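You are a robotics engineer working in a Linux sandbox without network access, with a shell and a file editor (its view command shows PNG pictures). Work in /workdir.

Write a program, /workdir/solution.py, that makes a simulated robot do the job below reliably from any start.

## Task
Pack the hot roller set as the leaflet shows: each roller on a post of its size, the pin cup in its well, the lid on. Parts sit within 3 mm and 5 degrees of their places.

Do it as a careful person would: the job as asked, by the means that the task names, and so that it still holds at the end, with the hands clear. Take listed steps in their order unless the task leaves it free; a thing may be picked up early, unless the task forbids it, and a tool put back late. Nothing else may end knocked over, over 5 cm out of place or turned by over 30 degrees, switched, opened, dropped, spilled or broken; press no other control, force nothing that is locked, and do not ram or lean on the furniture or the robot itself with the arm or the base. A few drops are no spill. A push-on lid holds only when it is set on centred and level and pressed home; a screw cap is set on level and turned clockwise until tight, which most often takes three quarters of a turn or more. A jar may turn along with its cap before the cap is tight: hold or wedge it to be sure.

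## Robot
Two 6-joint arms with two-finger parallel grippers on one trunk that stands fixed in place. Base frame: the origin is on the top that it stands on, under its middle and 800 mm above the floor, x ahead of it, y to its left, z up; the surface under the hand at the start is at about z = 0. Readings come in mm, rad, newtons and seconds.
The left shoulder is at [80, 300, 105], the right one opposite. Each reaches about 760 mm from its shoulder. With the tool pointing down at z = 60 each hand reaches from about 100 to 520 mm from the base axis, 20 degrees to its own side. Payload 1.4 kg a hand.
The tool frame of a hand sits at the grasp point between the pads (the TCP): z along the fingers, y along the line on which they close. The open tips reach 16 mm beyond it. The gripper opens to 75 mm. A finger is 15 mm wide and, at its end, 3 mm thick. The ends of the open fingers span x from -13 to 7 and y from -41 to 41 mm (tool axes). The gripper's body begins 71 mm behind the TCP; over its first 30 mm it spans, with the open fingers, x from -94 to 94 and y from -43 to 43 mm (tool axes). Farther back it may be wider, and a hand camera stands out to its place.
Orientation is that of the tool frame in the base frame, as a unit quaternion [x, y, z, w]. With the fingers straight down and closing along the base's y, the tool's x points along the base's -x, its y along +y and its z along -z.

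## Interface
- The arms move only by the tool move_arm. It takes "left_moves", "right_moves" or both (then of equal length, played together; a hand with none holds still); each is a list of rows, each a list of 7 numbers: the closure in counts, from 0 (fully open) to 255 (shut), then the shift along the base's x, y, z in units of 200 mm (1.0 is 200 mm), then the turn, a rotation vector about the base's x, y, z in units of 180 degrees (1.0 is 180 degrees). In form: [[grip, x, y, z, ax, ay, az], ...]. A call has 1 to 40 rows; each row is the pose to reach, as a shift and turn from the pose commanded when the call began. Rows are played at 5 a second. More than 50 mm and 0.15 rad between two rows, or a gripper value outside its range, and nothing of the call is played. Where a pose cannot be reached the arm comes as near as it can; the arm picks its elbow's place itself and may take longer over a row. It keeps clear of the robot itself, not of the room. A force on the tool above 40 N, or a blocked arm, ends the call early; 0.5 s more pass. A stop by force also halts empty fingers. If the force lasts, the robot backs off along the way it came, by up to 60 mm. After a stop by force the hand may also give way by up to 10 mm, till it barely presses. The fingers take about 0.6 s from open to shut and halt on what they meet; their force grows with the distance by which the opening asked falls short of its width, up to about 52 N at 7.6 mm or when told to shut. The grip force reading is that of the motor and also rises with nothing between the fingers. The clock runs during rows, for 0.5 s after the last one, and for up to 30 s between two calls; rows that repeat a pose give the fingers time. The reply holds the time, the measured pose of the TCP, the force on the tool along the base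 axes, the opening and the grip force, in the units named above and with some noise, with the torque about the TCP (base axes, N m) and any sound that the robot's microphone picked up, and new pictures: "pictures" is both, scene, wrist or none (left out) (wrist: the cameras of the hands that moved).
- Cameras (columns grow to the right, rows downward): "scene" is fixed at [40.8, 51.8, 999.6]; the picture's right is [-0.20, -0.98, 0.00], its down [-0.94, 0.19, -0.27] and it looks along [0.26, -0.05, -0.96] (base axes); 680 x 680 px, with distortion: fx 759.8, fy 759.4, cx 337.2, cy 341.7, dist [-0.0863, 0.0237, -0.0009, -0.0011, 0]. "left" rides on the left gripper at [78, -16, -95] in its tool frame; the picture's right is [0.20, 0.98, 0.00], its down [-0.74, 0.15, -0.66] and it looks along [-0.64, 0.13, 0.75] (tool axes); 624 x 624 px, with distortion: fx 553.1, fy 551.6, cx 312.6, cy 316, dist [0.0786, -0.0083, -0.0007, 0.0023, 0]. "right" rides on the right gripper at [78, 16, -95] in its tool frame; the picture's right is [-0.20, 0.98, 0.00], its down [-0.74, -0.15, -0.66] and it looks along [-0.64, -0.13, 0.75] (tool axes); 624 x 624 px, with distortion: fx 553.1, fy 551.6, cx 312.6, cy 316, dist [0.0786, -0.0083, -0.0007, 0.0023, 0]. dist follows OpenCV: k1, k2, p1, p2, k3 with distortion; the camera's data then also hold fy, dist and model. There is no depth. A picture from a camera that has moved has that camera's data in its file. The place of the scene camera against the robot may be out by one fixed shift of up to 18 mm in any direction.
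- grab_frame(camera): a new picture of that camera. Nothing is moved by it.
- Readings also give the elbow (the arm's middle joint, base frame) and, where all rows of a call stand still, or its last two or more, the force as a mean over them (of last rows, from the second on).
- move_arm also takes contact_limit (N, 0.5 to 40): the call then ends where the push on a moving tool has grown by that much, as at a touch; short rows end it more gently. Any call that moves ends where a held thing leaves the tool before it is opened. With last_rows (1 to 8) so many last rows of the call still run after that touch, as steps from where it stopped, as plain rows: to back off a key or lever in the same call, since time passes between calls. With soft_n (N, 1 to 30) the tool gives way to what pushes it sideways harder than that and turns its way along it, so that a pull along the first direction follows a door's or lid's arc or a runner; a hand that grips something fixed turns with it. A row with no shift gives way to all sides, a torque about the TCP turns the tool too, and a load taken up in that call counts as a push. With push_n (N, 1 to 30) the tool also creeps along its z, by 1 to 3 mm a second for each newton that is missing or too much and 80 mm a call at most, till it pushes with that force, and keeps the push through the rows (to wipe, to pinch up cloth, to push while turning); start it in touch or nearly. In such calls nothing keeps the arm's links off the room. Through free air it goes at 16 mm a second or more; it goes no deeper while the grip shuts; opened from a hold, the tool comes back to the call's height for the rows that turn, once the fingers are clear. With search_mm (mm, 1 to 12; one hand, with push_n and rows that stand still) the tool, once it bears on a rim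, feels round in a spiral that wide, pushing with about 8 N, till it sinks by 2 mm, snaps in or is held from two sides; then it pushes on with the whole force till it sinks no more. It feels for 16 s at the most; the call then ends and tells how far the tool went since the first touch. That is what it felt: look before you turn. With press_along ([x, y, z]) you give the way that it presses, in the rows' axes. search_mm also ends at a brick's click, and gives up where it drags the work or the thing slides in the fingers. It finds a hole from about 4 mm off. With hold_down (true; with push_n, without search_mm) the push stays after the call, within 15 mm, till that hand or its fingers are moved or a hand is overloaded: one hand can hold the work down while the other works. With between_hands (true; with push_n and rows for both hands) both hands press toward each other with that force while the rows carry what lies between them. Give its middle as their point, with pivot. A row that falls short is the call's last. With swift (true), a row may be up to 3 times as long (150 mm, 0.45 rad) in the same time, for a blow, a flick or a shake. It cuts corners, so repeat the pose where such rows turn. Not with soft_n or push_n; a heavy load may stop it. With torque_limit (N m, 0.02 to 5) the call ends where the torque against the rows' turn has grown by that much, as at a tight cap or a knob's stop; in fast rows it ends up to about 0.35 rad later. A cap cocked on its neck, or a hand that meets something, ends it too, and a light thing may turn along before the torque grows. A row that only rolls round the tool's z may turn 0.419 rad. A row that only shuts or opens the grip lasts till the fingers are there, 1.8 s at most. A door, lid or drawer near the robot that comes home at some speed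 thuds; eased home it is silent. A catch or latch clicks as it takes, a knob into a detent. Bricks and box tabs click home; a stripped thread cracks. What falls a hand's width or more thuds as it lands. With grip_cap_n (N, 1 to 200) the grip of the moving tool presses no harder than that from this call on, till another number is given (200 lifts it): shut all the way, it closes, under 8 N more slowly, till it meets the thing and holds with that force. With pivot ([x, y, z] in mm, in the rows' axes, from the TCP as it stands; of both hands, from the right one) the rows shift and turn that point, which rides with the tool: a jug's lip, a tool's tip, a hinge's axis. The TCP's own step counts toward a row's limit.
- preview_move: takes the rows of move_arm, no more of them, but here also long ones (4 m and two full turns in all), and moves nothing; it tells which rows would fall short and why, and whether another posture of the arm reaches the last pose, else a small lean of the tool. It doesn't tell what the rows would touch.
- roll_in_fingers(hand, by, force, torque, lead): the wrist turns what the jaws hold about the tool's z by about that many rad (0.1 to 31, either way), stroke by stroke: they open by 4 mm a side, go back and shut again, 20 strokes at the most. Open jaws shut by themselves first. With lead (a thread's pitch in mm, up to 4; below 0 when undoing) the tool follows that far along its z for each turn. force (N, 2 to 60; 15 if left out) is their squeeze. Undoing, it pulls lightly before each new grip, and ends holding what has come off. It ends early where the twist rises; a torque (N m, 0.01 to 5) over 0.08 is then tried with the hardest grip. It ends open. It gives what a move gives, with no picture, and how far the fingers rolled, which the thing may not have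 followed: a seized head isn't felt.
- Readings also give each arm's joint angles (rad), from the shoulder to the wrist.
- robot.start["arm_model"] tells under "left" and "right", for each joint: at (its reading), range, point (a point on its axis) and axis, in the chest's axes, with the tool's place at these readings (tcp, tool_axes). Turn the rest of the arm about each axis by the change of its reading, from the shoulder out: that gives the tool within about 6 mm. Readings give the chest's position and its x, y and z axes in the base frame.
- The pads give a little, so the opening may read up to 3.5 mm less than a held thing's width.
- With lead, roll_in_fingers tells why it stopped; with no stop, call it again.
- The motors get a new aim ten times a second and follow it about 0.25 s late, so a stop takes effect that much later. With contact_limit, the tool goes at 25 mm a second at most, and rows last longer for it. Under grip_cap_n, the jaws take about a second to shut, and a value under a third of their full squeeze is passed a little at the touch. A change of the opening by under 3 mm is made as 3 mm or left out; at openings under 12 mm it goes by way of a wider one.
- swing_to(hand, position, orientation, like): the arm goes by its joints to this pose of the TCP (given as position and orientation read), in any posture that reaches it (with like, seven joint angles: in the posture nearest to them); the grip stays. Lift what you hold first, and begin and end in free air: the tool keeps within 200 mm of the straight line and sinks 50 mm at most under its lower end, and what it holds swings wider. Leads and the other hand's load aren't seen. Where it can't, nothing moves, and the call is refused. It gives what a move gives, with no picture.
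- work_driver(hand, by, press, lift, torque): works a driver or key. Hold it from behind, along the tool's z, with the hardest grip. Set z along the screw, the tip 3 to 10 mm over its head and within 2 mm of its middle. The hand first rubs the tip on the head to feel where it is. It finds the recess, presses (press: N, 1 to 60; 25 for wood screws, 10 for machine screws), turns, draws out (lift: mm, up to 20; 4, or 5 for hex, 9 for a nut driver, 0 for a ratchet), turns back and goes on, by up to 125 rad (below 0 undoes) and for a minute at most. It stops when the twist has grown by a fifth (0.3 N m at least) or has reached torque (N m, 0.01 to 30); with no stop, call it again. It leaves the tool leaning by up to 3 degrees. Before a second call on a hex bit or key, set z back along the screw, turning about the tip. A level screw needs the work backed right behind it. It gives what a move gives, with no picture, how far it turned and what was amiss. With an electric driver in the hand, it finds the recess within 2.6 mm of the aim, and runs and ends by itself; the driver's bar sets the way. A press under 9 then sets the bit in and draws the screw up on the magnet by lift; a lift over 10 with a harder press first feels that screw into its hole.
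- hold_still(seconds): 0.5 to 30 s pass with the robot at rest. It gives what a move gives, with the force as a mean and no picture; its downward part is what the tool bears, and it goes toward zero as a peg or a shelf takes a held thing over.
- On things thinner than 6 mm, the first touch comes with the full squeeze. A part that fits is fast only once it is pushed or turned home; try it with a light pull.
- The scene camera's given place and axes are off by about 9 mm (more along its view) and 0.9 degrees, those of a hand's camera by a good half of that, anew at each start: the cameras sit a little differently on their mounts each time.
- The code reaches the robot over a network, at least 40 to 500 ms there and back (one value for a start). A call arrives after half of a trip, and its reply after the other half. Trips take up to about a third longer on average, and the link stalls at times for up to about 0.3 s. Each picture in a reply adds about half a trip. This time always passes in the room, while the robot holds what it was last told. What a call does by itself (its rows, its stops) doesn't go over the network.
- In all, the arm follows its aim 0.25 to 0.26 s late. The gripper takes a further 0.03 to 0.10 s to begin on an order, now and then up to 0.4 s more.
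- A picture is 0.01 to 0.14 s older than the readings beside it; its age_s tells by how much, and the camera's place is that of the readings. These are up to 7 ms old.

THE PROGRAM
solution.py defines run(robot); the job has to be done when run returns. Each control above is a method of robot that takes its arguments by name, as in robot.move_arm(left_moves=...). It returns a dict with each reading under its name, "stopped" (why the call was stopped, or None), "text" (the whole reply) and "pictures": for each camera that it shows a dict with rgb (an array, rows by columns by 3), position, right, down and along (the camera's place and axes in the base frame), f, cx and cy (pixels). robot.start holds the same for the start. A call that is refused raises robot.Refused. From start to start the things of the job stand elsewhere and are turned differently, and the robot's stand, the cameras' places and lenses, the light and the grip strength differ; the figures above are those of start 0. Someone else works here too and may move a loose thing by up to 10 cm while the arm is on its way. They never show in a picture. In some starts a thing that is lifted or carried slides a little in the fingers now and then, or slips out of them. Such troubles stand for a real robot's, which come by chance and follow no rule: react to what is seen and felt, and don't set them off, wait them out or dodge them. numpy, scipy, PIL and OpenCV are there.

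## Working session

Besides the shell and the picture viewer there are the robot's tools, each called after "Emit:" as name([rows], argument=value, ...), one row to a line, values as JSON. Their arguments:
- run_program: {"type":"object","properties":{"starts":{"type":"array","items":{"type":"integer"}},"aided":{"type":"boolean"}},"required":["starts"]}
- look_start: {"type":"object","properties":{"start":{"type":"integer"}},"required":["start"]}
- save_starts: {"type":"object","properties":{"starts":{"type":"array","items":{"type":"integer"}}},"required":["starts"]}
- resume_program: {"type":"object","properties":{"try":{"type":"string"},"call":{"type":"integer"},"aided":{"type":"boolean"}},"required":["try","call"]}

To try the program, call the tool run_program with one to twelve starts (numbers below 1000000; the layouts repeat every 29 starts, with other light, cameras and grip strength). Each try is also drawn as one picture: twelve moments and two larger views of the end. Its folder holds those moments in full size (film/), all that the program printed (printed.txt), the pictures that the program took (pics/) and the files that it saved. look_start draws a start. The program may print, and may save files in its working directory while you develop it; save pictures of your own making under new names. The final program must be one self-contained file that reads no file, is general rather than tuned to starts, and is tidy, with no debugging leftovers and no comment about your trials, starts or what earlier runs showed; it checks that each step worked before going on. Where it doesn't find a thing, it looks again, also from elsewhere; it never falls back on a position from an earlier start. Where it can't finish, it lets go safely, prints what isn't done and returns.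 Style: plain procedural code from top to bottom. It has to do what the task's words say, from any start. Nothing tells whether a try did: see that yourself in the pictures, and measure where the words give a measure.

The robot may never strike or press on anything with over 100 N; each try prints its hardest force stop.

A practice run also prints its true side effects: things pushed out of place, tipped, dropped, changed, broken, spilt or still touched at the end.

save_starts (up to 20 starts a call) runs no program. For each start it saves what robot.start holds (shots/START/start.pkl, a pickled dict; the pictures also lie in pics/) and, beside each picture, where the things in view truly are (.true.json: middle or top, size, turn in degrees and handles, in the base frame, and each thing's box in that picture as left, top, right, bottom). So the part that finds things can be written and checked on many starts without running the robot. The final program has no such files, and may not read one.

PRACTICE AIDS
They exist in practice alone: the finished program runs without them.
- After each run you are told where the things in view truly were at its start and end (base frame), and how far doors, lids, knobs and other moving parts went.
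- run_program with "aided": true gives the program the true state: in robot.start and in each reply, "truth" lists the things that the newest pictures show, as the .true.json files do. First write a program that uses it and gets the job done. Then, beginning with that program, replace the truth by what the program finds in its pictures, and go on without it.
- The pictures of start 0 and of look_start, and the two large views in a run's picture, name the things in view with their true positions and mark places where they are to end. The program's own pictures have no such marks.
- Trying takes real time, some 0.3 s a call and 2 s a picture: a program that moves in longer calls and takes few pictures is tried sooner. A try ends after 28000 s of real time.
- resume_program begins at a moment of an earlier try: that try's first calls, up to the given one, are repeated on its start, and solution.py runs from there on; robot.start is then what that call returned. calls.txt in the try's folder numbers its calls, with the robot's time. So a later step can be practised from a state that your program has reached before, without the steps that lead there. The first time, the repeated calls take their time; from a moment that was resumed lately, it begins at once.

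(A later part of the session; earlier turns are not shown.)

```bash
cd /workdir/dev; cat p2.py
```

```text
# ---------------------------------------------------------------------------- finding and following things

LEAST_SUPPORT = {"mat": 0.5, **dict.fromkeys(HANDS, 0.68)}


def is_true(name, match):
    """Whether a fit is good enough.  Colours do not count in the shade of the fingers, nor on the shiny lid."""
    if match is None or match.weakest < 0.38 or match.support < LEAST_SUPPORT.get(name, 0.55):
        return False
    return match.colour is None or name in (*HANDS, "lid") or S.frames[name].parent in HANDS or match.colour > 0.25


def allow(name, shift, turn):
    """Allow that a thing has moved: between the pads, over the table, leaning across the mat's edge, or any way."""
    frame, T = S.frames[name], where(name)
    if frame.parent in HANDS:
        loosen(name, shift * np.array([1, 0.4, 1]), turn * np.array([0.4, 1, 0.4]), inverse(frame.pose))
    elif frame.parent is None:
        on_edge = name not in ("case", "mat", "lid") and abs(beyond_mat(T[None, :3, 3])[0]) < 40
        height, lean = min(shift, 3) * (0.8 if on_edge else 0.12), min(turn, 6 * DEG) * (1 if on_edge else 0.05)
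        middle = carry(T, np.array([[0, 0, ROLLER_HEIGHT / 2 * (T[2, 2] < 0.5)]]))[0]
        loosen(name, (shift, shift, height), (lean, lean, turn), inverse(T) @ pose(middle))
    else:
        loosen(name, shift, turn)


def lay(name, T, shift, turn):
    set_frame(name, None, T, 0, 0)
    allow(name, shift, turn)


def follow(view, name, *allowances):
    """Correct the filter by one thing, allowing ever more (shift, turn) till it fits.

    Gives True where it was seen, False where it is not in its place, None where that is out of sight.
    """
    before, verdict = S.cov.copy(), None
    for shift, turn in allowances or [(0, 0)]:
        allow(name, shift, turn * DEG)
        match = fit(view, name)
        if is_true(name, match):
            correct(view.camera, name, match)
            return True
        verdict = verdict if match is None else False
        S.cov = before.copy()
    return verdict


def see_fingers(view, hand):
    """Learn how a hand's camera sits on its mount, from the fingers in its picture."""
    arm = S.arms[hand]
    arm.fingers_seen = arm.fingers_seen or bool(follow(view, hand))


def picture(camera):
    return new_view(camera, S.robot.grab_frame(camera=camera)["pictures"][camera])


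def at_rest():
    return [name for name in THINGS if name in S.frames and S.frames[name].parent not in HANDS]


def look(camera, skip=None):
    """Take a picture and set its camera by the things at rest.  Notes what it shows of each."""
    view = picture(camera)
    if camera in HANDS and not held_by(camera):
        see_fingers(view, camera)
    allowances = {"case": [(0.2, 0.05), (4, 1.5)]}
    view.shows = {name: follow(view, name, *allowances.get(name, [])) for name in at_rest() if name != skip}
    return view


def beyond_mat(points):
    """How far points lie outside the mat's edge; below zero on the mat."""
    if "mat" not in S.frames:
        return np.full(len(points), -100.0)
    return (np.abs(carry(inverse(where("mat")), points)[:, :2]) - MAT_HALF).max(1)


def table_spots(step, border=0):
    """A grid of points on the table and the mat."""
    x, y = np.meshgrid(*(np.arange(low - border, high + border + 1, step) for low, high in (TABLE_X, TABLE_Y)))
    spots = np.c_[x.ravel(), y.ravel(), 0 * x.ravel()].astype(float)
    spots[:, 2] = MAT_HEIGHT * (beyond_mat(spots) < 0)
    return spots


def stances(kind):
    """The ways a thing can rest, each with a step round the vertical and a colour found at some height."""
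    if kind in SIZES:
        radius, colour = FLANGE_RADIUS[kind], ROLLER_COLOUR[kind]
        lying = pose((-ROLLER_HEIGHT / 2, 0, radius), (0, 90 * DEG, 0))
        return [(np.eye(4), [0], colour, ROLLER_HEIGHT), (lying, range(0, 360, 15), colour, radius)]
    if kind == "cup":
        return [(np.eye(4), range(0, 180, 10), PURPLE, CUP_HEIGHT - 5)]
    if kind == "lid":
        return [(np.eye(4), range(0, 180, 8), SALMON, HANDLE_TOP)]
    return [(np.eye(4), range(0, 180, 8), WHITE, PLATE_TOP)]


def guesses(view, kind):
    """Poses on the table at which the picture has a thing's colours, the best first."""
    step = {"case": 9, "lid": 4}.get(kind, 3)
    spots, eye = table_spots(step, 40), where(view.camera)
    from_room = inverse(eye)
    blur = 0.4 * step * view.focal[0] * max(-eye[2, 2], 0.3) / eye[2, 3]
    maps = cv2.GaussianBlur(view.colours, (0, 0), blur)
    found = []
    for stance, yaws, colour, height in stances(kind):
        chosen = spots[sample(maps, project(view, carry(from_room, spots + (0, 0, height))), colour) > 0.25]
        if not len(chosen):
            continue
        poses = np.array([pose(chosen, (0, 0, yaw * DEG)) @ stance for yaw in yaws])
        scores = np.array([colour_match(view, from_room @ batch, skin(kind), maps) for batch in poses])
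        best, scores = scores.argmax(0), scores.max(0)
        for _ in range(6):
            n = scores.argmax()
            if scores[n] < 0.4:
                break
            found.append((scores[n], poses[best[n], n]))
            scores[np.linalg.norm(chosen - chosen[n], axis=1) < 5 * step] = 0
    return [T for _, T in sorted(found, key=lambda item: -item[0])]


def is_taken(name, T):
    """Whether a thing at T would stand in another one."""
    points = carry(T, BULK[kind_of(name)])
    return any(gaps(points, placed(OBSTACLES[kind_of(other)], where(other))).min() < -3.5
               for other in THINGS if other in S.frames and other not in (name, "mat")
               and S.frames[other].parent != name)


def find(view, names):
    """Search a picture for things whose place is not known, and take the best fits that do not clash."""
    trials = []
    for kind in dict.fromkeys(kind_of(name) for name in names):
        name = next(name for name in names if kind_of(name) == kind)
        doubt = (8, 6 * DEG) if kind == "case" else (3, 7 * DEG)
        for T in guesses(view, kind):
            for turned in (T, T @ about("z", np.pi))[:1 + (kind == "case")]:
                lay(name, turned, *doubt)
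                match = fit(view, name)
                if match and match.support > 0.6 and (match.colour or 0) > 0.5:
                    trials.append((match.support + 0.5 * match.colour, kind, turned, match))
                del S.frames[name]
    for _, kind, T, match in sorted(trials, key=lambda trial: -trial[0]):
        name = next((name for name in names if kind_of(name) == kind and name not in S.frames), None)
        if name and not is_taken(name, where(view.camera) @ match.pose):
            lay(name, T, 60, 30 * DEG)
            correct(view.camera, name, match)


def forget(name):
    """Give up a thing's place.  The search for it will begin there."""
    S.focus = where(name)[:3, 3] * (1, 1, 0)
    del S.frames[name]


def missing():
    return [name for name in THINGS if name not in S.frames and name != "mat"]


def seats(kind):
    """The places in the case for a kind of thing, in the case's frame."""
    if kind in SIZES:
        return [pose((POST_X[kind], y, PLATE_TOP)) for y in POST_Y]
    return [pose((0, WELL_Y, PLATE_TOP)) if kind == "cup" else pose((0, 0, LID_SEAT), (0, 0, 90 * DEG))]


def sits_in(name, seat):
    if name not in S.frames or S.frames[name].parent != "case":
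        return False
    miss = inverse(seat) @ S.frames[name].pose
    height, lean = (2.2, 1.3 * DEG) if name == "lid" else (3, 5 * DEG)
    return np.hypot(*miss[:2, 3]) < 4 and miss[2, 3] < height and miss[2, 2] > np.cos(lean)


def is_packed(name):
    return name in THINGS[2:] and any(sits_in(name, seat) for seat in seats(kind_of(name)))


def free_seats(kind):
    return [seat for seat in seats(kind) if not any(sits_in(name, seat) for name in THINGS if kind_of(name) == kind)]


def find_seated(view, name):
    for seat in free_seats(kind_of(name)):
        set_frame(name, "case", seat, 1, 1 * DEG)
        if follow(view, name):
            return
        del S.frames[name]


def find_case(view):
    """Check the case against a picture, and search that for it where it is not in its place."""
    known = S.frames.get("case")
    if known is None or follow(view, "case", (0.2, 0.05), (4, 1.5)) is False:
        S.frames.pop("case", None)
        find(view, ["case"])
        if known and "case" not in S.frames:
            lay("case", known.pose, 3, 1 * DEG)
    if "case" in S.frames and "mat" not in S.frames:
        lay("mat", where("case"), 3, 0.5 * DEG)
        if not follow(view, "mat", (5, 1), (20, 3), (50, 6)):
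            del S.frames["mat"]


def take_stock(view, strict=False):
    """Check the things at rest against a picture, and search it for those that are not in their places.

    A thing that is found nowhere else keeps its place, unless it is loose and the check is strict.
    """
    find_case(view)
    if "case" not in S.frames:
        return
    astray = {}
    for name in at_rest()[1:]:
        packed = is_packed(name)
        if name == "mat":
            follow(view, name)
        elif follow(view, name, (0, 0) if packed else (1, 1), (5, 5)) is False:
            frame = S.frames.pop(name)
            if packed or not strict:
                astray[name] = frame
    find(view, missing())
    for name in missing():
        if name in astray:
            set_frame(name, astray[name].parent, astray[name].pose, 1.5, 1 * DEG)
        else:
            find_seated(view, name)


# ---------------------------------------------------------------------------- room to move

def bulk(kind):
    """Points on a thing's outside."""
    if kind in SIZES:
        return np.vstack([ring(0, 0, z, FLANGE_RADIUS[kind], 8) for z in (0, 20, 41, 62)]
                         + [ring(0, 0, z, 0, 1) for z in (0, 31, 62)])[:, :3]
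    half, top = {"cup": (CUP_HALF, CUP_HEIGHT), "lid": (LID_HALF, LID_HEIGHT), "case": ((85, 125), 36)}[kind]
    edges = box_edges((0, 0, top / 2), (*half, top / 2), top / 4)
    return np.vstack(edges)[:, :3]


def hand_points(width):
    """Points on the outside of a hand, in the tool frame."""
    corners = finger_corners(width)
    corners[:, 0, :, 2] = 15
    fingers = [corners[:, n] + share * (corners[:, n + 1] - corners[:, n])
               for n, count in ((0, 3), (1, 4)) for share in np.arange(count + n) / count]
    fingers = np.reshape(fingers, (-1, 4, 3))
    fingers = np.concatenate([fingers, (fingers[:, :2] + fingers[:, 2:]) / 2], 1).reshape(-1, 3)
    return np.vstack([fingers, HAND_BODY])


def gaps(points, planes):
    """How far each point is at least from all the solids; below zero inside one."""
    flat = np.c_[points.reshape(-1, 3), np.ones(points.size // 3)].T.astype(np.float32)
    nearest = np.min([(solid.astype(np.float32) @ flat).max(0) for solid in planes], 0)
    return nearest.reshape(points.shape[:-1])


def obstacles(*without):
    """The solids in the room: table, camera pole, the arms' feet, the leaflet behind the mat, the things at rest."""
    parts = [[block((2000, 2000), -100, 0), column(52, 0, 30, *POLE), column(32, 0, 900, *POLE)],
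             [column(62, 0, 230, *arm.base[:2]) for arm in S.arms.values()]]
    if "mat" in S.frames:
        behind = where("mat") if where("mat")[0, 0] > 0 else where("mat") @ about("z", np.pi)
        parts.append(placed([block((100, 260), -40, 290)], behind @ pose((162, 0, 0), (0, 0.3, 0)) @ pose((100, 0, 0))))
    parts += [placed(OBSTACLES[kind_of(name)], where(name)) for name in at_rest() if name not in without]
    return np.concatenate(parts)


def held_by(hand):
    return next((name for name in THINGS if name in S.frames and S.frames[name].parent == hand), None)


def has_lost(hand):
    return held_by(hand) and S.arms[hand].width < GRIP_WIDTH[kind_of(held_by(hand))] - 7


def moving_points(hand):
    """Points on a hand and on what it holds, in the tool frame."""
    points, name = hand_points(max(S.arms[hand].width, S.arms[hand].opening)), held_by(hand)
    return np.vstack([points, carry(S.frames[name].pose, BULK[kind_of(name)])]) if name else points


POLE = (-25, 0)
GRIP_WIDTH = {"cup": 2 * CUP_HALF[1], "lid": 2 * HANDLE_HALF[1], **{size: 2 * FLANGE_RADIUS[size] for size in SIZES}}
BULK = {kind: bulk(kind) for kind in (*SIZES, "cup", "lid", "case")}
OBSTACLES = {**SOLIDS, **{size: [column(FLANGE_RADIUS[size], 0, ROLLER_HEIGHT)] for size in SIZES}}
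OBSTACLES["case"] = [block((85, 125), 0, 36), *SOLIDS["case"][1:3],
                     *(column(POST_RADIUS[size], 40, POST_TOP, x, y) for size, x in POST_X.items() for y in POST_Y)]
OBSTACLES["mat"] = [block(MAT_HALF, -MAT_HEIGHT, 0)]
HAND_SPHERES = np.array([(93, 0, -113, 54), (-20, 0, -83, 113), (0, 45, 0, 52), (0, -45, 0, 52)], float)
HAND_BODY = np.vstack([*box_edges((-44, 0, -82), (45, 60, 15), 25), *box_edges((78, 0, -95), (18, 34, 18), 25),
                       ring(-44, 0, -150, 45, 8), ring(-85, 0, -170, 40, 8)])[:, :3]


# ---------------------------------------------------------------------------- moving

def joints_now(hand):
    return true_joints(S.arms[hand], S.arms[hand].q)


def joints_for(hand, T):
    return backward(S.arms[hand], inverse(where(hand + " base")) @ T @ inverse(S.frames[hand].pose))


def tools_at(hand, path):
    return where(hand + " base") @ forward(S.arms[hand], np.array(path))[0] @ S.frames[hand].pose


def from_link(points, a, b):
    """Distances of points from the stretch between a and b."""
    along = np.clip(((points - a) * (b - a)).sum(-1) / ((b - a) ** 2).sum(-1), 0, 1)
    return np.linalg.norm(points - a - along[..., None] * (b - a), axis=-1)


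def leeway(hand, q):
    """How far an arm is from its joints' stops, from full stretch and from meeting itself; -1 out of reach."""
    arm = S.arms[hand]
    low = np.maximum(arm.limits[:, 0] + np.maximum(arm.offsets, 0), [-9, -9, 0.5, -9, -9, -9])
    high = arm.limits[:, 1] + np.minimum(arm.offsets, 0)
    tool, _, points = forward(arm, np.nan_to_num(q - arm.offsets))
    centres, shoulder, elbow = carry(tool, HAND_SPHERES[:, :3]), points[1, ..., None, :], points[2, ..., None, :]
    room = np.minimum(from_link(centres, shoulder, elbow), from_link(centres, shoulder, shoulder * (1, 1, 0)))
    margins = np.concatenate([q - low, high - q, (room - HAND_SPHERES[:, 3]) / 130], -1)
    return np.nan_to_num(margins.min(-1), nan=-1)


def tool_pose(position, heading, pitch):
    """The tool with its fingers down, their tips swung forward by pitch, facing along heading."""
    return pose(position) @ about("z", heading) @ about("y", np.pi - pitch)


def heading_to(hand, point):
    return np.arctan2(*(np.asarray(point)[:2] - S.arms[hand].base[:2])[::-1])


def raised(T, height):
    return pose((0, 0, height)) @ T


def play(hand, path, pressing=False, **options):
    """Run through joint angles, one a row.

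    A joint that is to move is aimed past its goal by its dead band.  All others, and at the end
    all joints unless pressing, are aimed at the middle of the band, where friction holds them still.
    """
    arm = S.arms[hand]
    last, way, aims = joints_now(hand), np.zeros(6), []
    shift = arm.q - last + arm.sag
    for q in path:
        moving = np.abs(q - last) > 0.03 * DEG
        way, last = np.where(moving, np.sign(q - last), way), np.where(moving, q, last)
        lash = np.where(way != 0, way * BACKLASH - arm.lash, 0)
        aims.append(last + shift + lash + way * DEAD_BAND)
    centred = aims[-1] - way * DEAD_BAND
    aims += [aims[-1], aims[-1] if pressing else centred]
    first, before = forward(arm, arm.aim)[0], arm.q
    tools = forward(arm, np.array(aims))[0]
    rows = np.c_[np.full(len(aims), 255 * (1 - arm.opening / FULL_OPENING)), (tools[:, :3, 3] - first[:3, 3]) / 200,
                 Rotation.from_matrix(tools[:, :3, :3] @ first[:3, :3].T).as_rotvec() / np.pi]
    reply = S.robot.move_arm(**{hand + "_moves": rows.tolist()}, **options)
    trouble = reply["stopped"] or ("out of reach" if "out of reach" in reply["text"] else None)
    arm.aim, arm.parked = None if trouble else aims[-1], None
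    take_readings(reply)
    if trouble:
        raise Setback(trouble)
    if not pressing:
        driven = (way != 0) & (np.abs(arm.q - before) > 0.15 * DEG)
        arm.sag = arm.sag + 0.25 * driven * (centred - arm.sag - arm.q)
    if has_lost(hand):
        raise Setback(f"the {held_by(hand)} has left the fingers")


def between(hand, a, b, step):
    """Joint angles from a, left out, to b, so that the tool goes about `step` a row at most."""
    A, B = (forward(S.arms[hand], q)[0] for q in (a, b))
    way = max(np.linalg.norm(B[:3, 3] - A[:3, 3]), np.abs(b - a)[0] * np.hypot(*A[:2, 3]),
              np.abs(b - a)[0] * np.hypot(*B[:2, 3]), 330 * np.linalg.norm(to_twist(inverse(A) @ B)[3:]))
    return list(np.linspace(a, b, int(way / step) + 2)[1:])


def straight(hand, goal, step):
    """Joint angles along the straight line to a tool pose."""
    start = where(hand)
    twist = to_twist(inverse(start) @ goal)
    count = int(max(np.linalg.norm(twist[:3]), 200 * np.linalg.norm(twist[3:])) / step) + 1
    return joints_for(hand, start @ from_twist(np.linspace(0 * twist, twist, count + 1)[1:]))


def glide(hand, goal, step=8, **options):
    path = straight(hand, goal, step)
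    if leeway(hand, path).min() < 0:
        raise Setback("out of reach")
    play(hand, path, **options)


def settle(hand, goal, tolerance, point=None, levers=(30, 30, 30)):
    """Close in on a tool pose in free air, each time by those few joints that promise the least error.

    The error is taken at a point of the room, most of all across; turns count by their levers.
    """
    point = goal[:3, 3] if point is None else point
    weights = np.r_[1, 1, 0.3, levers]
    for _ in range(8):
        q = joints_now(hand)
        tools = tools_at(hand, q + np.vstack([np.zeros(6), 1e-3 * np.eye(6)]))
        errors = weights * np.array([to_twist(pose(-point) @ T @ inverse(goal) @ pose(point)) for T in tools])
        error, slopes = errors[0], (errors[1:] - errors[0]).T / 1e-3
        if np.linalg.norm(error) < tolerance:
            return
        options = []
        for chosen in (np.arange(1, 64)[:, None] >> np.arange(6)) & 1:
            step = -np.linalg.lstsq(slopes * chosen, error, rcond=1e-6)[0]
            left = np.linalg.norm(error + slopes @ step)
            options.append((left > 0.7 * tolerance, left ** 2 + np.sum((slopes * chosen * SCATTER) ** 2), step))
        play(hand, between(hand, q, q + min(options, key=lambda option: option[:2])[2], 8))


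def climb(hand, q, points, height):
    """Joint angles that take the points up to a height: straight up, then by the shoulder alone."""
    path = []
    T = tools_at(hand, [q])[0]
    while (lacking := height - carry(T, points)[:, 2].min()) > 1 and len(path) < 16:
        up = joints_for(hand, raised(T, min(lacking, 18)))
        q = up if leeway(hand, up) > 0.06 else q - (0, min(lacking, 18) / 450, 0, 0, 0, 0)
        T = tools_at(hand, [q])[0]
        path.append(q)
    return path


def safe_height():
    """A height above everything on the table."""
    tops = [where(name)[2, 3] + (HANDLE_TOP if name == "lid" else ROLLER_HEIGHT) for name in at_rest()]
    return max([MAT_HEIGHT + HANDLE_TOP, *tops]) + 16


def route(hand, goal):
    """Joint angles to a tool pose: directly where that is free, else up, over all things and down."""
    start, end = joints_now(hand), joints_for(hand, goal)
    points, solids_about, height = moving_points(hand), obstacles(), safe_height()

    def room(path):
        return gaps(carry(tools_at(hand, path), points), solids_about).min()

    direct = between(hand, start, end, 8)
    if room(direct) > min(20, max(room([start, end]) - 1, 3)) and leeway(hand, np.array(direct)).min() > 0:
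        return between(hand, start, end, 25)
    up, down = ([q, *climb(hand, q, points, height)] for q in (start, end))
    crossings = []
    for corner in (None, np.r_[up[-1][0], down[-1][1:]], np.r_[down[-1][0], up[-1][1:]]):
        stops = [up[-1], down[-1]] if corner is None else [up[-1], corner, down[-1]]
        way = [q for a, b in zip(stops, stops[1:]) for q in between(hand, a, b, 28)]
        crossings.append([[q, *climb(hand, q, points, height - 3)][-1] for q in way])
    return [*up[1:], *max(crossings, key=lambda way: min(room(way), 12)), *down[-2::-1]]


def travel(hand, goal):
    if leeway(hand, joints_for(hand, goal)) < 0:
        raise Setback("out of reach")
    path, rest = [joints_now(hand)], route(hand, goal)
    for q in rest:
        path += between(hand, path[-1], q, 33)
    for first in range(1, len(path), 30):
        play(hand, path[first:first + 30])


def grip(hand, opening, force=None):
    S.arms[hand].opening = min(opening, FULL_OPENING)
    options = {"grip_cap_n": force} if force else {}
    play(hand, [joints_now(hand)] * (5 if force else 1), **options)


def park(hand, degrees=70):
    """Swing an arm away to its own side, with the upper arm upright."""
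    arm = S.arms[hand]
    if arm.parked != degrees:
        heading = np.sign(arm.base[1]) * degrees * DEG
        travel(hand, tool_pose(arm.base + (310 * np.cos(heading), 310 * np.sin(heading), 180), heading, 15 * DEG))
        arm.parked = degrees


def other(hand):
    return HANDS[hand == "left"]


def viewpoint(hand, target, turn=0.0):
    """A tool pose from which the hand's camera sees a point, or None."""
    heading = heading_to(hand, target) + turn
    points, solids_about = moving_points(hand), obstacles()
    for pitch in np.array([10, 0, 20, -10, 30, -20, 40]) * DEG:
        for height in (190, 160):
            eye = carry(tool_pose((0, 0, height), heading, pitch), S.frames[hand + " camera"].pose[None, :3, 3])[0]
            back = (eye[2] - target[2]) * np.tan(pitch + 26 * DEG) * np.array([np.cos(heading), np.sin(heading)])
            T = tool_pose((*(target[:2] - back - eye[:2]), height), heading, pitch)
            if leeway(hand, joints_for(hand, T)) > 0.14 and gaps(carry(T, points), solids_about).min() > 25:
                return T
    return None


def overview(hand, target):
    """A tool pose from which the hand's camera looks down on a point, and how awkward that is."""
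    around, slant, spin = (grid.ravel() * DEG for grid in np.mgrid[0:360:30, 5:36:10, 0:360:15])
    eyes = (pose(target) @ about("z", around) @ about("y", np.pi - slant) @ about("z", spin)
            @ pose((0, 0, -380)) @ about("x", -12 * DEG))
    tools = eyes @ inverse(S.frames[hand + " camera"].pose)
    q = joints_for(hand, tools)
    cost = (slant / 0.3) ** 2 + ((q[:, 4] - UPRIGHT[4]) / 0.6) ** 2 + (q[:, 5] / 1.6) ** 2 + S.rng.random(len(q))
    fair = np.flatnonzero(leeway(hand, q) > 0.14)
    points, solids_about = moving_points(hand), obstacles()
    for n in fair[np.argsort(cost[fair])]:
        moved = carry(tools[n], points)
        if moved[:, 2].min() > safe_height() and moved[:, 0].max() < TABLE_X[1] and gaps(moved, solids_about).min() > 30:
            return cost[n] + 2 * bool(S.arms[hand].parked), hand, tools[n]
    return np.inf, hand, None


def look_down(target, hands=HANDS):
    """Take stock of what lies round a point, with the hand that gets there best.  Gives its picture, or None."""
    _, hand, T = min((overview(hand, target) for hand in hands), key=lambda option: option[0])
    if T is None:
        return None
    park(other(hand))
    travel(hand, T)
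    view = picture(hand)
    if not held_by(hand):
        see_fingers(view, hand)
    take_stock(view, strict=S.arms[hand].calibrated)
    return view


def sweep(done, hands=HANDS):
    """Look down on the table part by part, outward from the focus, until done() or all of it has been seen."""
    spots = table_spots(30) + (0, 0, 30)
    near = np.linalg.norm(spots[:, None] - spots, axis=2) < 110
    worth = np.exp(-np.linalg.norm((spots - S.focus) * (1, 0.6, 0), axis=1) / 130)
    while worth.any() and not done():
        best = np.argmax((near @ worth) * (worth > 0))
        view = look_down(spots[best], hands)
        worth[np.linalg.norm(spots - spots[best], axis=1) < 65] = 0
        if view:
            points = carry(inverse(where(view.camera)), spots)
            inside = (np.abs(project(view, points) - view.size / 2) < 0.42 * view.size).all(1)
            arms = np.concatenate([arm_solids(hand) for hand in HANDS]) @ where(view.camera)
            worth[inside & ~hidden(points, arms, 4)] = 0
    return done()


def calibrate(hand):
    """Learn an arm's errors by looking at the case from three postures that differ much."""
    arm, case = S.arms[hand], where("case")
    park(other(hand))
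    views = [viewpoint(hand, carry(case, np.array([[0, y, PLATE_TOP]]))[0], turn * DEG)
             for y in (0, 80, -80) for turn in (0, 35, -35)]
    views, visited, seen = [T for T in views if T is not None], [], 0
    while views and seen < 3:
        apart = [min((np.linalg.norm(joints_for(hand, T) - q) for q in visited), default=0) for T in views]
        travel(hand, views.pop(int(np.argmax(apart))))
        visited.append(joints_now(hand))
        shown = look(hand).shows["case"]
        if shown is False:
            doubt_arm(hand, 0.7)
        seen = 0 if shown is False else seen + bool(shown)
    if seen < 2 or not arm.fingers_seen:
        raise Setback(f"the {hand} hand's camera does not find the case and the fingers")
    arm.calibrated = True
```

```bash
cd /workdir/dev; cat p3.py
```

```text
# ---------------------------------------------------------------------------- planning

ENTRY = {"cup": WELL_TOP - PLATE_TOP, "lid": PLATE_TOP - LID_SEAT, **dict.fromkeys(SIZES, POST_TOP - PLATE_TOP)}
SQUEEZE = {"cup": 18, "lid": 45, **dict.fromkeys(SIZES, 28)}
HOVER = {"cup": 36, "lid": 45, **dict.fromkeys(SIZES, 66)}
LEVERS = {"cup": (20, 20, 30), "lid": (45, 45, 110), **dict.fromkeys(SIZES, (22, 22, 5))}
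APPROACH, LID_PRESS = 40, 35


def symmetries(kind):
    return about("z", np.arange(0, 360, 10 if kind in SIZES else 180) * DEG)


def holds(kind):
    """Tool poses in a thing's frame by which it can be held, from all pitches."""
    if kind not in SIZES:
        return tool_pose((0, 0, 33 if kind == "cup" else 100.5), 0, np.arange(-35, 36, 5) * DEG)
    pitch = np.arange(-175, 181, 5) * DEG
    height = 31 + 19 * np.clip(np.cos(pitch) / 0.8, -1, 1)
    short = (20 - FLANGE_RADIUS[kind]) * ramp(np.abs(np.sin(pitch)), 0.6, 0.75)
    return tool_pose(np.outer(height, (0, 0, 1)), 0, pitch) @ pose(np.outer(-short, (0, 0, 1)))


def strain(hand, tools, name, gap, rise):
    """How awkward it is to bring a hand down to each tool pose from `rise` above; inf where it cannot be done."""
    cost = np.full(tools.shape[:-2], np.inf)
    fair = (tools[..., 2, 2] < -0.3) & (np.abs(tools[..., 2, 1]) < 0.25)
    q = joints_for(hand, tools[fair])
    margin = np.minimum(leeway(hand, q), leeway(hand, joints_for(hand, raised(tools[fair], rise))))
    fair[fair] = margin > 0.06
    q, margin, tools = q[margin > 0.06], margin[margin > 0.06], tools[fair]
    if len(tools):
        points = carry(tools, hand_points(GRIP_WIDTH[kind_of(name)] + 2 * gap))
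        tips = np.arange(points.shape[1]) < points.shape[1] - len(HAND_BODY)
        room = (gaps(points, obstacles(name)) - np.where(tips, 0, 4)).min(1)
        cost[fair] = ((np.arccos(-tools[:, 2, 2].clip(-1, 1)) / (25 * DEG)) ** 2 + (tools[:, 2, 1] / 0.08) ** 2
                      + ((q[:, 4] - UPRIGHT[4]) / (30 * DEG)) ** 2 + (q[:, 5] / (90 * DEG)) ** 2
                      + (np.maximum(0.22 - margin, 0) / 0.1) ** 2
                      + np.where(room > 1, (np.maximum(8 - room, 0) / 3) ** 2, np.inf)
                      + sum(10 * (np.abs(q - tried).max(1) < 0.2) for tried in S.arms[hand].barred))
    return cost


def access(name, places, gap, rise):
    """The strain for each hand, place, hold and symmetry."""
    kind = kind_of(name)
    tools = np.array(places)[:, None, None] @ symmetries(kind) @ holds(kind)[:, None]
    return np.array([strain(hand, tools, name, gap, rise) for hand in HANDS])


def free_places(name):
    """Open places on the table at which a thing can be set down to take it anew."""
    kind = kind_of(name)
    spots = table_spots(20, -60)
    half = {"lid": np.hypot(*LID_HALF), "cup": 38}.get(kind, 22)
    room = np.min([gaps(spots + (0, 0, z), obstacles(name, "mat")[1:]) for z in (15, 35)], 0) - half
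    merit = np.minimum(room, 45) - np.abs(spots[:, 1]) / 10 - np.abs(spots[:, 0] - 160) / 20
    merit[(room < 12) | (np.abs(beyond_mat(spots)) < half)] = -np.inf
    places = []
    while len(places) < (8 if kind in SIZES else 36) and merit.max() > -np.inf:
        best = spots[merit.argmax()]
        places += [pose(best, (0, 0, yaw * DEG)) for yaw in range(0, 180, 180 if kind in SIZES else 30)]
        merit[np.linalg.norm(spots - best, axis=1) < 70] = -np.inf
    return places


def plan(name):
    """The hand, hold and finger gap with which to take a thing, and where to set it down if no seat can be reached."""
    kind = kind_of(name)
    finish = access(name, [where("case") @ seat for seat in free_seats(kind)], 3.5, HOVER[kind]).min((1, 3))
    best = None
    for gap, penalty in ((9, 0), (4, 4)):
        taking = access(name, [where(name)], gap, APPROACH)[:, 0] + penalty
        taking += 0.4 * np.array([bool(S.arms[hand].parked) for hand in HANDS])[:, None, None]
        onward, places = finish[:, None], [None]
        if (taking.min(2) + finish).min() > 14:
            spare = free_places(name)
            if spare:
                spots = access(name, spare, 9, APPROACH).min(3)
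                later = (spots + finish[:, None]).min((0, 2))
                onward, places = np.concatenate([onward, spots + later[:, None] + 8], 1), [None, *spare]
        total = taking[:, None] + onward[..., None]
        hand, place, hold, turn = np.unravel_index(total.argmin(), total.shape)
        if total.min() < (best.cost if best else np.inf):
            best = SimpleNamespace(name=name, cost=total.min(), hand=HANDS[hand], gap=gap, stop_at=places[place],
                                   hold=symmetries(kind)[turn] @ holds(kind)[hold])
        if best and best.cost < 4:
            break
    return best


# ---------------------------------------------------------------------------- taking and placing

def take(job):
    """Take a thing as planned and lift it.  Nothing is touched where things turn out to have been moved."""
    name, hand, kind, arm = job.name, job.hand, kind_of(job.name), S.arms[job.hand]
    arm.opening = min(GRIP_WIDTH[kind] + 2 * job.gap, FULL_OPENING)
    planned = where(name) @ job.hold
    arm.barred.append(joints_for(hand, planned))
    travel(hand, raised(planned, APPROACH))
    view = look(hand, skip=name)
    if not follow(view, name, (1.5, 1.5), (7, 6)):
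        forget(name)
        raise Setback(f"the {name} is not where it was")
    if False in view.shows.values():
        take_stock(view)
    goal = where(name) @ job.hold
    if is_packed(name) or np.linalg.norm((goal - planned)[:3, 3]) > 12:
        arm.barred.pop()
        return
    if not np.isfinite(strain(hand, goal[None], name, job.gap, APPROACH)[0]):
        return
    settle(hand, raised(goal, APPROACH - 5), job.gap / 3.5)
    glide(hand, goal)
    if (where(hand) - goal)[2, 3] > 6:
        raise Setback(f"the fingers do not get down beside the {name}")
    settle(hand, goal, 1.5)
    grip(hand, 0, SQUEEZE[kind])
    if not -6 < arm.width - GRIP_WIDTH[kind] < 4:
        raise Setback(f"the fingers do not close rightly on the {name}")
    arm.barred.pop()
    arm.tries = 0
    if S.frames[name].parent is None:
        S.origins[name] = where(name)
    in_hand = inverse(where(hand)) @ where(name)
    off_centre = (in_hand @ job.hold)[1, 3]
    set_frame(name, hand, pose((0, -off_centre, 0)) @ in_hand, 1.5, 1.5 * DEG)
    glide(hand, raised(where(hand), 25))


def choose(name, places, rise):
    """Of some places for a held thing, the easiest one's number and the turn to give the thing there."""
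    frame, kind = S.frames[name], kind_of(name)
    cost = strain(frame.parent, np.array(places)[:, None] @ symmetries(kind) @ inverse(frame.pose), name, 3.5, rise)
    place, turn = np.unravel_index(cost.argmin(), cost.shape)
    return (place, symmetries(kind)[turn]) if np.isfinite(cost.min()) else (None, None)


def tool_for(name, T, height=0.0):
    """The tool pose that brings a held thing to so much above the pose T."""
    return raised(T, height) @ inverse(S.frames[name].pose)


def height_over(name, T):
    return (inverse(T) @ where(name))[2, 3]


def look_at(name, *allowances):
    """Look at a thing with each hand that is about.  Gives what the pictures show, a sighting before a miss."""
    shows = {}
    for hand in sorted(HANDS, key=lambda hand: not held_by(hand)):
        if not S.arms[hand].parked:
            view = look(hand, skip=name)
            view.shows[name] = follow(view, name, *allowances)
            shows.update({key: seen for key, seen in view.shows.items() if seen is not None and not shows.get(key)})
    return shows


def look_in_hand(name):
    """Learn how a held thing lies over the case."""
    hand, shows = S.frames[name].parent, look_at(name, (1.2, 1.2), (4, 6), (9, 18))
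    if shows.get("case") is False and sum(seen for key, seen in shows.items() if is_packed(key)) < 2:
        doubt_arm(hand, 0.15)
        look_down(where("case")[:3, 3], [other(hand)])
        raise Setback("the case is not where it was")
    if not shows.get(name):
        raise Setback(f"the {name} is not seen in the fingers")


def watch_case(hand):
    """Set a hand's camera beside the case, clear of the lid that the other hand will bring."""
    case, side = where("case"), np.sign(S.arms[hand].base[1])
    axis = case[:3, 1] * side * np.sign(case[1, 1])
    target = case[:3, 3] + 135 * axis + (0, 0, 30)
    T = viewpoint(hand, target, np.arctan2(-axis[1], -axis[0]) - heading_to(hand, target))
    if T is not None:
        travel(hand, T)


def withdraw(hand):
    path = climb(hand, joints_now(hand), np.zeros((1, 3)), where(hand)[2, 3] + APPROACH)
    play(hand, [q for a, b in zip([joints_now(hand), *path], path) for q in between(hand, a, b, 9)])


def let_go(name, parent):
    """Open the fingers a little, and leave the thing on its new parent."""
    hand, T = S.frames[name].parent, where(name)
    set_frame(name, parent, inverse(where(parent)) @ T, 1.0, 1 * DEG)
    grip(hand, GRIP_WIDTH[kind_of(name)] + 7)
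    withdraw(hand)


def set_down(name, places):
    """Stand a held thing on the table: at one of some places, else where it was taken from."""
    hand = S.frames[name].parent
    for places in (places, [T for T in [S.origins.get(name)] if T is not None and not is_taken(name, T)]):
        place, turn = choose(name, places, 25) if places else (None, None)
        if place is not None:
            break
    else:
        raise Setback(f"there is no place to set the {name} down")
    T = places[place] @ turn
    travel(hand, tool_for(name, T, 25))
    look_at(name, (1.2, 1.2), (4, 6), (9, 18))
    glide(hand, tool_for(name, T, 6))
    glide(hand, tool_for(name, T, -1.5), 3, pressing=True)
    let_go(name, None)
    lay(name, T, 3, 3 * DEG)


def dip(name, home, depth):
    """Lower a held thing towards its home, through the first millimetres by the shoulder alone."""
    hand, entry = S.frames[name].parent, ENTRY[kind_of(name)]
    q, height, shoulder = joints_now(hand), height_over(name, home), 0.01 * np.eye(6)[1]
    sink = height - (inverse(home) @ tools_at(hand, q + shoulder) @ S.frames[name].pose)[2, 3]
    path = np.linspace(q, q + shoulder * (height - entry + 3) / sink, 4)[1:]
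    deep = joints_for(hand, tool_for(name, home, entry - depth))
    play(hand, [*path, *between(hand, path[-1], deep, 3)], pressing=True)


def seat(name):
    """Bring a held thing home in the case.  Gives False where it cannot get there as it is held."""
    hand, kind = S.frames[name].parent, kind_of(name)
    free, entry = free_seats(kind), ENTRY[kind]
    place, turn = choose(name, [where("case") @ T for T in free], HOVER[kind])
    if place is None:
        return False

    def home():
        return where("case") @ free[place] @ turn

    if kind == "lid":
        watch_case(other(hand))
        q = joints_for(hand, tool_for(name, home(), HOVER[kind]))
        travel(hand, tools_at(hand, [q, *climb(hand, q, moving_points(hand), safe_height())][-1]))
        look_in_hand(name)
    travel(hand, tool_for(name, home(), HOVER[kind]))
    look_in_hand(name)
    for _ in range(3):
        glide(hand, tool_for(name, home(), entry + 5))
        look_in_hand(name)
        settle(hand, tool_for(name, home(), entry + 3), 0.8, raised(home(), entry)[:3, 3], LEVERS[kind])
        dip(name, home(), 10)
        if height_over(name, home()) < entry - 5:
            break
    else:
        raise Setback(f"the {name} does not go in")
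    glide(hand, tool_for(name, home(), -2), 6, pressing=True)
    if kind == "lid":
        play(hand, straight(hand, tool_for(name, home(), -LID_PRESS), 4), pressing=True)
        glide(hand, tool_for(name, home(), -1))
    let_go(name, "case")
    if not look_at(name, (1, 1), (4, 3)).get(name):
        forget(name)
    elif is_packed(name):
        S.arms[hand].barred.clear()
        set_frame(name, "case", free[place] @ turn, (0.8, 0.8, 0.3), 0.7 * DEG)
    return True


# ---------------------------------------------------------------------------- the job

def get_bearings():
    """Find the case, learn both arms' errors from it, and find all that is missing."""
    if "case" not in S.frames and not any(sweep(lambda: "case" in S.frames, [hand]) for hand in HANDS):
        raise Setback("the case is not to be found")
    for hand in sorted(HANDS, key=lambda hand: bool(S.arms[hand].parked)):
        if not S.arms[hand].calibrated:
            calibrate(hand)
    if not sweep(lambda: not missing()):
        for hand in HANDS:
            park(hand)
        take_stock(look("scene"))
    if missing():
        raise Setback(f"the {missing()[0]} is not to be found")


def due():
    """The kind of thing that the leaflet calls for next, or None."""
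    return next((kind_of(name) for name in THINGS[2:] if not is_packed(name)), None)


def advance(kind):
    """Do the next thing that is needed to pack one of a kind."""
    for hand, arm in S.arms.items():
        name = held_by(hand)
        if name:
            arm.tries += 1
            park(other(hand))
            if kind_of(name) != kind or arm.tries > 3 or not seat(name):
                set_down(name, free_places(name))
            return
    if missing() or not all(arm.calibrated for arm in S.arms.values()):
        get_bearings()
        return
    if kind == "lid":
        look_down(where("case")[:3, 3])
        if missing() or due() != kind:
            return
    jobs = [plan(name) for name in THINGS if kind_of(name) == kind and not is_packed(name)]
    if not any(jobs):
        raise Setback(f"neither hand can get at what is due: {kind}")
    job = max(filter(None, jobs), key=lambda job: job.cost)
    park(other(job.hand))
    take(job)
    if held_by(job.hand) and job.stop_at is not None:
        set_down(job.name, [job.stop_at])


def recover():
    """After a setback: give up what has left the fingers, get the hands clear and see what has changed."""
    for hand, arm in S.arms.items():
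        if has_lost(hand):
            forget(held_by(hand))
        if not arm.parked:
            if not held_by(hand):
                grip(hand, max(arm.opening, arm.width + 8))
            withdraw(hand)


def give_up():
    """Put down what is held and take the arms away."""
    for hand in HANDS:
        try:
            recover()
            if held_by(hand):
                set_down(held_by(hand), free_places(held_by(hand)))
            park(hand)
        except (Setback, S.robot.Refused) as trouble:
            print("While clearing up:", trouble)
    print("Not done:", ", ".join(name for name in THINGS[2:] if not is_packed(name)) or "the last check")


def run(robot):
    begin(robot)
    for hand in HANDS:
        see_fingers(new_view(hand, robot.start["pictures"][hand]), hand)
    troubled, troubles = False, []
    for _ in range(120):
        try:
            if troubled:
                recover()
                troubled = False
            elif due() is None:
                for hand in HANDS:
                    park(hand)
                print("The set is packed.")
                return
            else:
                advance(due())
        except (Setback, robot.Refused) as trouble:
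            print("Setback:", trouble)
            troubled = True
            troubles.append(str(trouble))
            if len(troubles) > 25 or troubles.count(troubles[-1]) > 5:
                break
    give_up()
```

```bash
cd /workdir/dev; sed -n 335,368p p1.py; cat hook.py; cat mk.sh T.sh x4.py; cat u1.py; cat tu.py
```

```text
                edges += flanks(x, y, (46, r), (88, r), eye, 7) + flanks(x, y, (89, r), (94, r - 2.5), eye, 2)
    elif kind == "mat":
        edges = rim(0, 0, MAT_HALF, 11)
        edges += [line((x, -375, 0), (x, 375, 0), 60, 1) for x in range(-125, 126, 50)]
        edges += [line((-125, y, 0), (125, y, 0), 20, 1) for y in range(-375, 376, 50)]
    elif kind == "cup":
        edges = box_edges((0, 0, CUP_HEIGHT / 2), (*CUP_HALF, CUP_HEIGHT / 2), 4)
        edges += rim(0, CUP_HEIGHT, (31.5, 14.6), 5)
    elif kind == "lid":
        edges = box_edges((0, 0, LID_HEIGHT / 2), (*LID_HALF, LID_HEIGHT / 2), 6, faces=(1, -1))
        edges += box_edges((0, 0, LID_HEIGHT / 2), (*LID_HALF, LID_HEIGHT / 2), 6, 2.0, eye, faces=(0,))
        edges += box_edges((0, 0, HANDLE_FOOT + 7), (*HANDLE_HALF, 7), 3, 1.5, eye)
    else:
        edges, w = [], S.arms[name].width / 2
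        for s in (1, -1):
            edges += [line((7.7, s * (w + 2.2), 12.1), (7.7, s * (w + 6.7), -13.6), 16),
                      line((7.7, s * (w + 6.7), -13.6), (8.2, s * (w + 23.9), -55.3), 16),
                      line((7.7, s * (w + 0.3), 13.1), (7.7, s * (w + 1.9), 13.1), 5),
                      line((6.7, s * (w - 0.7), 13.1), (-5.0, s * (w - 0.7), 13.1), 8),
                      line((-5.0, s * (w - 0.7), 13.1), (-42.6, s * (w + 1.0), -30.0), 24)]
    return np.vstack(edges)


def patch(points, normal, colour):
    """Surface samples: point, outward normal and colour."""
    points = np.vstack(points)[:, :3]
    return np.c_[points, np.broadcast_to(normal, points.shape), np.full(len(points), colour)]


def walls(half, heights, spacing, colour):
    return [patch([rim(0, z, half, spacing)[n] for z in heights], normal, colour)
            for n, normal in enumerate(((1, 0, 0), (-1, 0, 0), (0, 1, 0), (0, -1, 0)))]




# ---- development hook
import pickle as _pk, time as _tm, traceback as _tb
_LOG, _TR = [], []
np.set_printoptions(precision=1, suppress=True, linewidth=200)
def _t(*a): _TR.append(f"[{len(_LOG)}] " + ' '.join(str(x) for x in a))
def _tw(T): v = to_twist(T); return np.r_[v[:3], np.degrees(v[3:])]
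def _strip(r):
    d = {k: v for k, v in r.items() if k != 'pictures'}
    d['pictures'] = {c: {k: v for k, v in p.items() if k != 'rgb'} for c, p in (r.get('pictures') or {}).items()}
    return d
_SNAP = {}
def _snap(): return _pk.dumps({k: v for k, v in vars(S).items() if k != 'robot'})
class _Rob:
    def __init__(s, r): s.r = r; s.start = r.start; s.Refused = r.Refused
    def __getattr__(s, k):
        def f(**a):
            if k == 'grab_frame' or (_LOG and _LOG[-1][0] == 'grab_frame'): _SNAP[len(_LOG)] = _snap()
            r = getattr(s.r, k)(**a); _LOG.append((k, a, _strip(r)))
            if r.get('stopped'): _t('STOPPED', r['stopped'])
            for l in r['text'].split('\n'):
                if l and k != 'preview_move' and not l.startswith(('time_s', 'left_', 'right_', 'chest', 'taken', 'head pan')) and 'joints allow' not in l: _t('TEXT', l[:200])
            return r
        return f
def _wrap(name, show):
    f = globals()[name]
    def g(*a, **k):
        try: r = f(*a, **k)
        except Setback as e:
            if not getattr(e, 'told', 0): _t('SETBACK in', name, e); e.told = 1
            raise
        show(r, *a, **k); return r
    globals()[name] = g
_FIT = []; _IN_STOCK = []
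_ts = take_stock
def take_stock(*a, **k):
    _IN_STOCK.append(1); _ts(*a, **k); _IN_STOCK.clear()
_wrap('fit', lambda r, v, n: _FIT.append((n, r)))
def _m(n, m): return f"{n[0]}{n[-1]}:{m.count}/{m.support:.2f}/{m.weakest:.2f}/{-1 if m.colour is None else m.colour:.1f}".replace('0.', '.')
def _sh_look(v, cam, skip=None):
    _t('look', cam, 'ok', ' '.join(n[0] + n[-1] for n, s in v.shows.items() if s), 'BAD', ' '.join(_m(n, m) for n, m in dict(_FIT).items() if m and v.shows.get(n) is False))
_wrap('look', _sh_look)
def _sh_follow(r, v, n, *al):
    if al and n != 'case' and (r is False or not _IN_STOCK): _t('follow', n, r, _m(*_FIT[-1]) if _FIT[-1][1] else None, S.frames[n].parent, _tw(S.frames[n].pose) if S.frames[n].parent not in HANDS else _inhand(n))
def _inhand(n):
    T = S.frames[n].pose; z = T[:3, 2]
    return np.r_[T[:3, 3], np.degrees([np.arctan2(z[0], -z[2]), np.arcsin(z[1])]), np.degrees(np.arcsin(T[1, 0])) * (kind_of(n) not in SIZES)]
_wrap('follow', _sh_follow)
def _last(h):
    r = next(r for k, a, r in reversed(_LOG) if h + '_force' in r); return f"F{np.array(r[h + '_force'])} w{r[h + '_gripper_width']} t{r['time_s']}"
def _err(h, g): T = where(h); return np.r_[T[:3, 3] - g[:3, 3], np.degrees(to_twist(inverse(g) @ T)[3:])]
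_wrap('glide', lambda r, h, g, *a, **k: _t('  glide', 'PRESS' if k.get('pressing') else '', g[:3, 3], 'err', _err(h, g), _last(h)))
_wrap('travel', lambda r, h, g, *a, **k: _t('travel', h, g[:3, 3], 'err', _err(h, g), _last(h)))
def _sh_settle(r, h, g, tol, point=None, *a):
    p = g[:3, 3] if point is None else point
    _t('  settle', 'err', _tw(pose(-p) @ where(h) @ inverse(g) @ pose(p)), 'sag', np.degrees(S.arms[h].sag), _last(h))
_wrap('settle', _sh_settle)
_wrap('dip', lambda r, n, home, d: _t('  DIP', _tw(inverse(home) @ where(n)), _last(S.frames[n].parent)))
_wrap('grip', lambda r, h, *a, **k: _t('grip', a, _last(h)))
_wrap('plan', lambda j, n: _t('plan', n, None) if j is None else _t('plan', n, where(n)[:3, 3], j.hand, f'cost {j.cost:.1f} gap {j.gap} pitch {np.degrees(np.arccos(-j.hold[2, 2])):.0f}', None if j.stop_at is None else _tw(j.stop_at)))
_wrap('take_stock', lambda r, v, **k: _t('stock', v.camera, 'missing', ' '.join(n[0] + n[-1] for n in missing()), 'mat' in S.frames, 'packed', _np()))
def _np(): return sum(is_packed(n) for n in THINGS[2:])
_wrap('find', lambda r, v, names: names and any(n in S.frames for n in names) and _t('find', v.camera, ' '.join(f"{n[0]}{n[-1]}{where(n)[:3, 3].round().astype(int).tolist()}{'LYING' * int(where(n)[2, 2] < .5)}".replace(' ', '') for n in names if n in S.frames)))
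_wrap('recover', lambda r: _t('RECOVERED'))
_wrap('get_bearings', lambda r: _t('SEARCHED'))
_wrap('look_in_hand', lambda r, n: None)
_wrap('calibrate', lambda r, n: None)
_wrap('advance', lambda r, n: None)
for _n in ('take', 'seat', 'set_down'): _wrap(_n, lambda r, *a, _n=_n: _t('==', _n, getattr(a[0], 'name', a[0]), r, [held_by(h) for h in HANDS]))
_run = run
def run(robot):
    t = _tm.process_time()
    try: _run(_Rob(robot))
    except Exception: _t(_tb.format_exc()); print(_tb.format_exc()[-90:])
    finally:
        _t('packed', _np(), 'cpu', round(_tm.process_time() - t), {n: _tw(where(n)).round(1).tolist() for n in ('case', 'cup', 'lid') if n in S.frames})
        print('calls', len(_LOG), 'pics', sum(k == 'grab_frame' for k, a, r in _LOG), 'packed', _np(), 'setbacks', sum('SETBACK' in x for x in _TR))
        open('trace.txt', 'w').write('\n'.join(_TR) + '\n'); _pk.dump((_strip(robot.start), _LOG), open('log.pkl', 'wb'))
        _SNAP[len(_LOG)] = _snap(); __import__('gzip').open('snap.pkl', 'wb').write(_pk.dumps(_SNAP))
#!/bin/bash
cd /workdir/dev; cat p1.py p2.py p3.py $1 hook.py > ../solution.py; python3 -c "import ast;ast.parse(open('../solution.py').read())"
T () 
{ 
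    grep -v "^ \|Traceback\|run_path" ../runs/$1/trace.txt | awk -F'[][]' -v a=$2 -v b=$3 '$2>=a && $2<=b' | cut -c1-${4:-160}
}

def run(robot):
    begin(robot)
    for hand in HANDS:
        see_fingers(new_view(hand, robot.start["pictures"][hand]), hand)
    try:
        get_bearings()
    except Setback as e:
        print(e)
    _t('DONE'); S.focus = TABLE_MIDDLE
    n = len(_LOG)
    sweep(lambda: len(_LOG) > n + 22)
from rp import *
ims=[];lab=[]
src='/workdir/solution.py' if sys.argv[1]=='-n' else None
for a in sys.argv[1+bool(src):]:
    run,n=a.split(':'); g=replay(run,int(n),src); cam,p=g['LAST']; view=g['new_view'](cam,p)
    ims.append(g['overlay'](view,p['rgb'])); lab.append(a)
    if cam!='scene': print(a,'fingers',g['fmt'](g['fit'](view,cam)),[g['fmt'](m) for n,m in g['_FIT'][:2]],g['tw'](g['S'].frames[cam+' camera'].pose)[:3])
g['sheet'](ims,2 if len(ims)<5 else 3,size=780 if len(ims)<5 else 560,labels=lab)
from PIL import Image, ImageDraw
import pickle, time, json, glob
np.set_printoptions(precision=2,suppress=True,linewidth=190)
def truth_poses(truth):
    out={}; n={k:0 for k in SIZES}
    for t in truth:
        if 'size' not in t: continue
        p=np.array(t['centre'],float); nm=t['name']; yaw=np.radians(t['yaw'])
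        if nm=='roller case': out['case']=pose((p[0],p[1],5),(0,0,yaw+np.pi/2))
        if 'mat' in nm: out['mat']=pose((p[0],p[1],5),(0,0,yaw+np.pi/2))
        if 'hair roller' in nm:
            k=kind_of(nm); n[k]+=1
            if t['tilt']<3: out[f'{k} roller {n[k]}']=pose((p[0],p[1],t['foot_top_z'][0]))
        if nm=='pin cup': out['cup']=pose((p[0],p[1],p[2]-20),(0,0,yaw+np.pi/2))
        if 'lid' in nm: out['lid']=pose((p[0],p[1],p[2]-53),(0,0,yaw))
    return out
def overlay(view,rgb,names=None,k=1.5,poses={}):
    im=cv2.resize(rgb,None,fx=k,fy=k,interpolation=cv2.INTER_CUBIC)
    for name in names or [n for n in S.frames if n in THINGS or n+' camera'==view.camera]:
        seen=poses.get(name,relation(view.camera,name)[0]); e,uv,nrm,_=edges_in_sight(view,name,seen,blockers(view,name))
        for u,n in zip(uv,nrm):
            t=n[::-1]*(1,-1)*1.5; a=((u+.5)*k-.5+t)*16; b=((u+.5)*k-.5-t)*16
            cv2.line(im,tuple(a.astype(int)),tuple(b.astype(int)),(0,255,0),1,cv2.LINE_AA,4)
    return im
def sheet(ims,cols,path='/tmp/a.png',size=None,labels=None):
    size=size or ims[0].shape[0]; rows=-(-len(ims)//cols); out=Image.new('RGB',(cols*size,rows*size)); d=ImageDraw.Draw(out)
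    for i,im in enumerate(ims):
        out.paste(Image.fromarray(im).resize((size,size),Image.LANCZOS),(i%cols*size,i//cols*size))
        if labels: d.text((i%cols*size+3,i//cols*size+3),str(labels[i]),fill='yellow')
    out.save(path)
def fmt(m): return 'None' if m is None else f"n{m.count} q{m.support:.2f} w{m.weakest:.2f} c{-1 if m.colour is None else m.colour:.2f}"
def tw(T): v=to_twist(T); return np.r_[v[:3],np.degrees(v[3:])]
```

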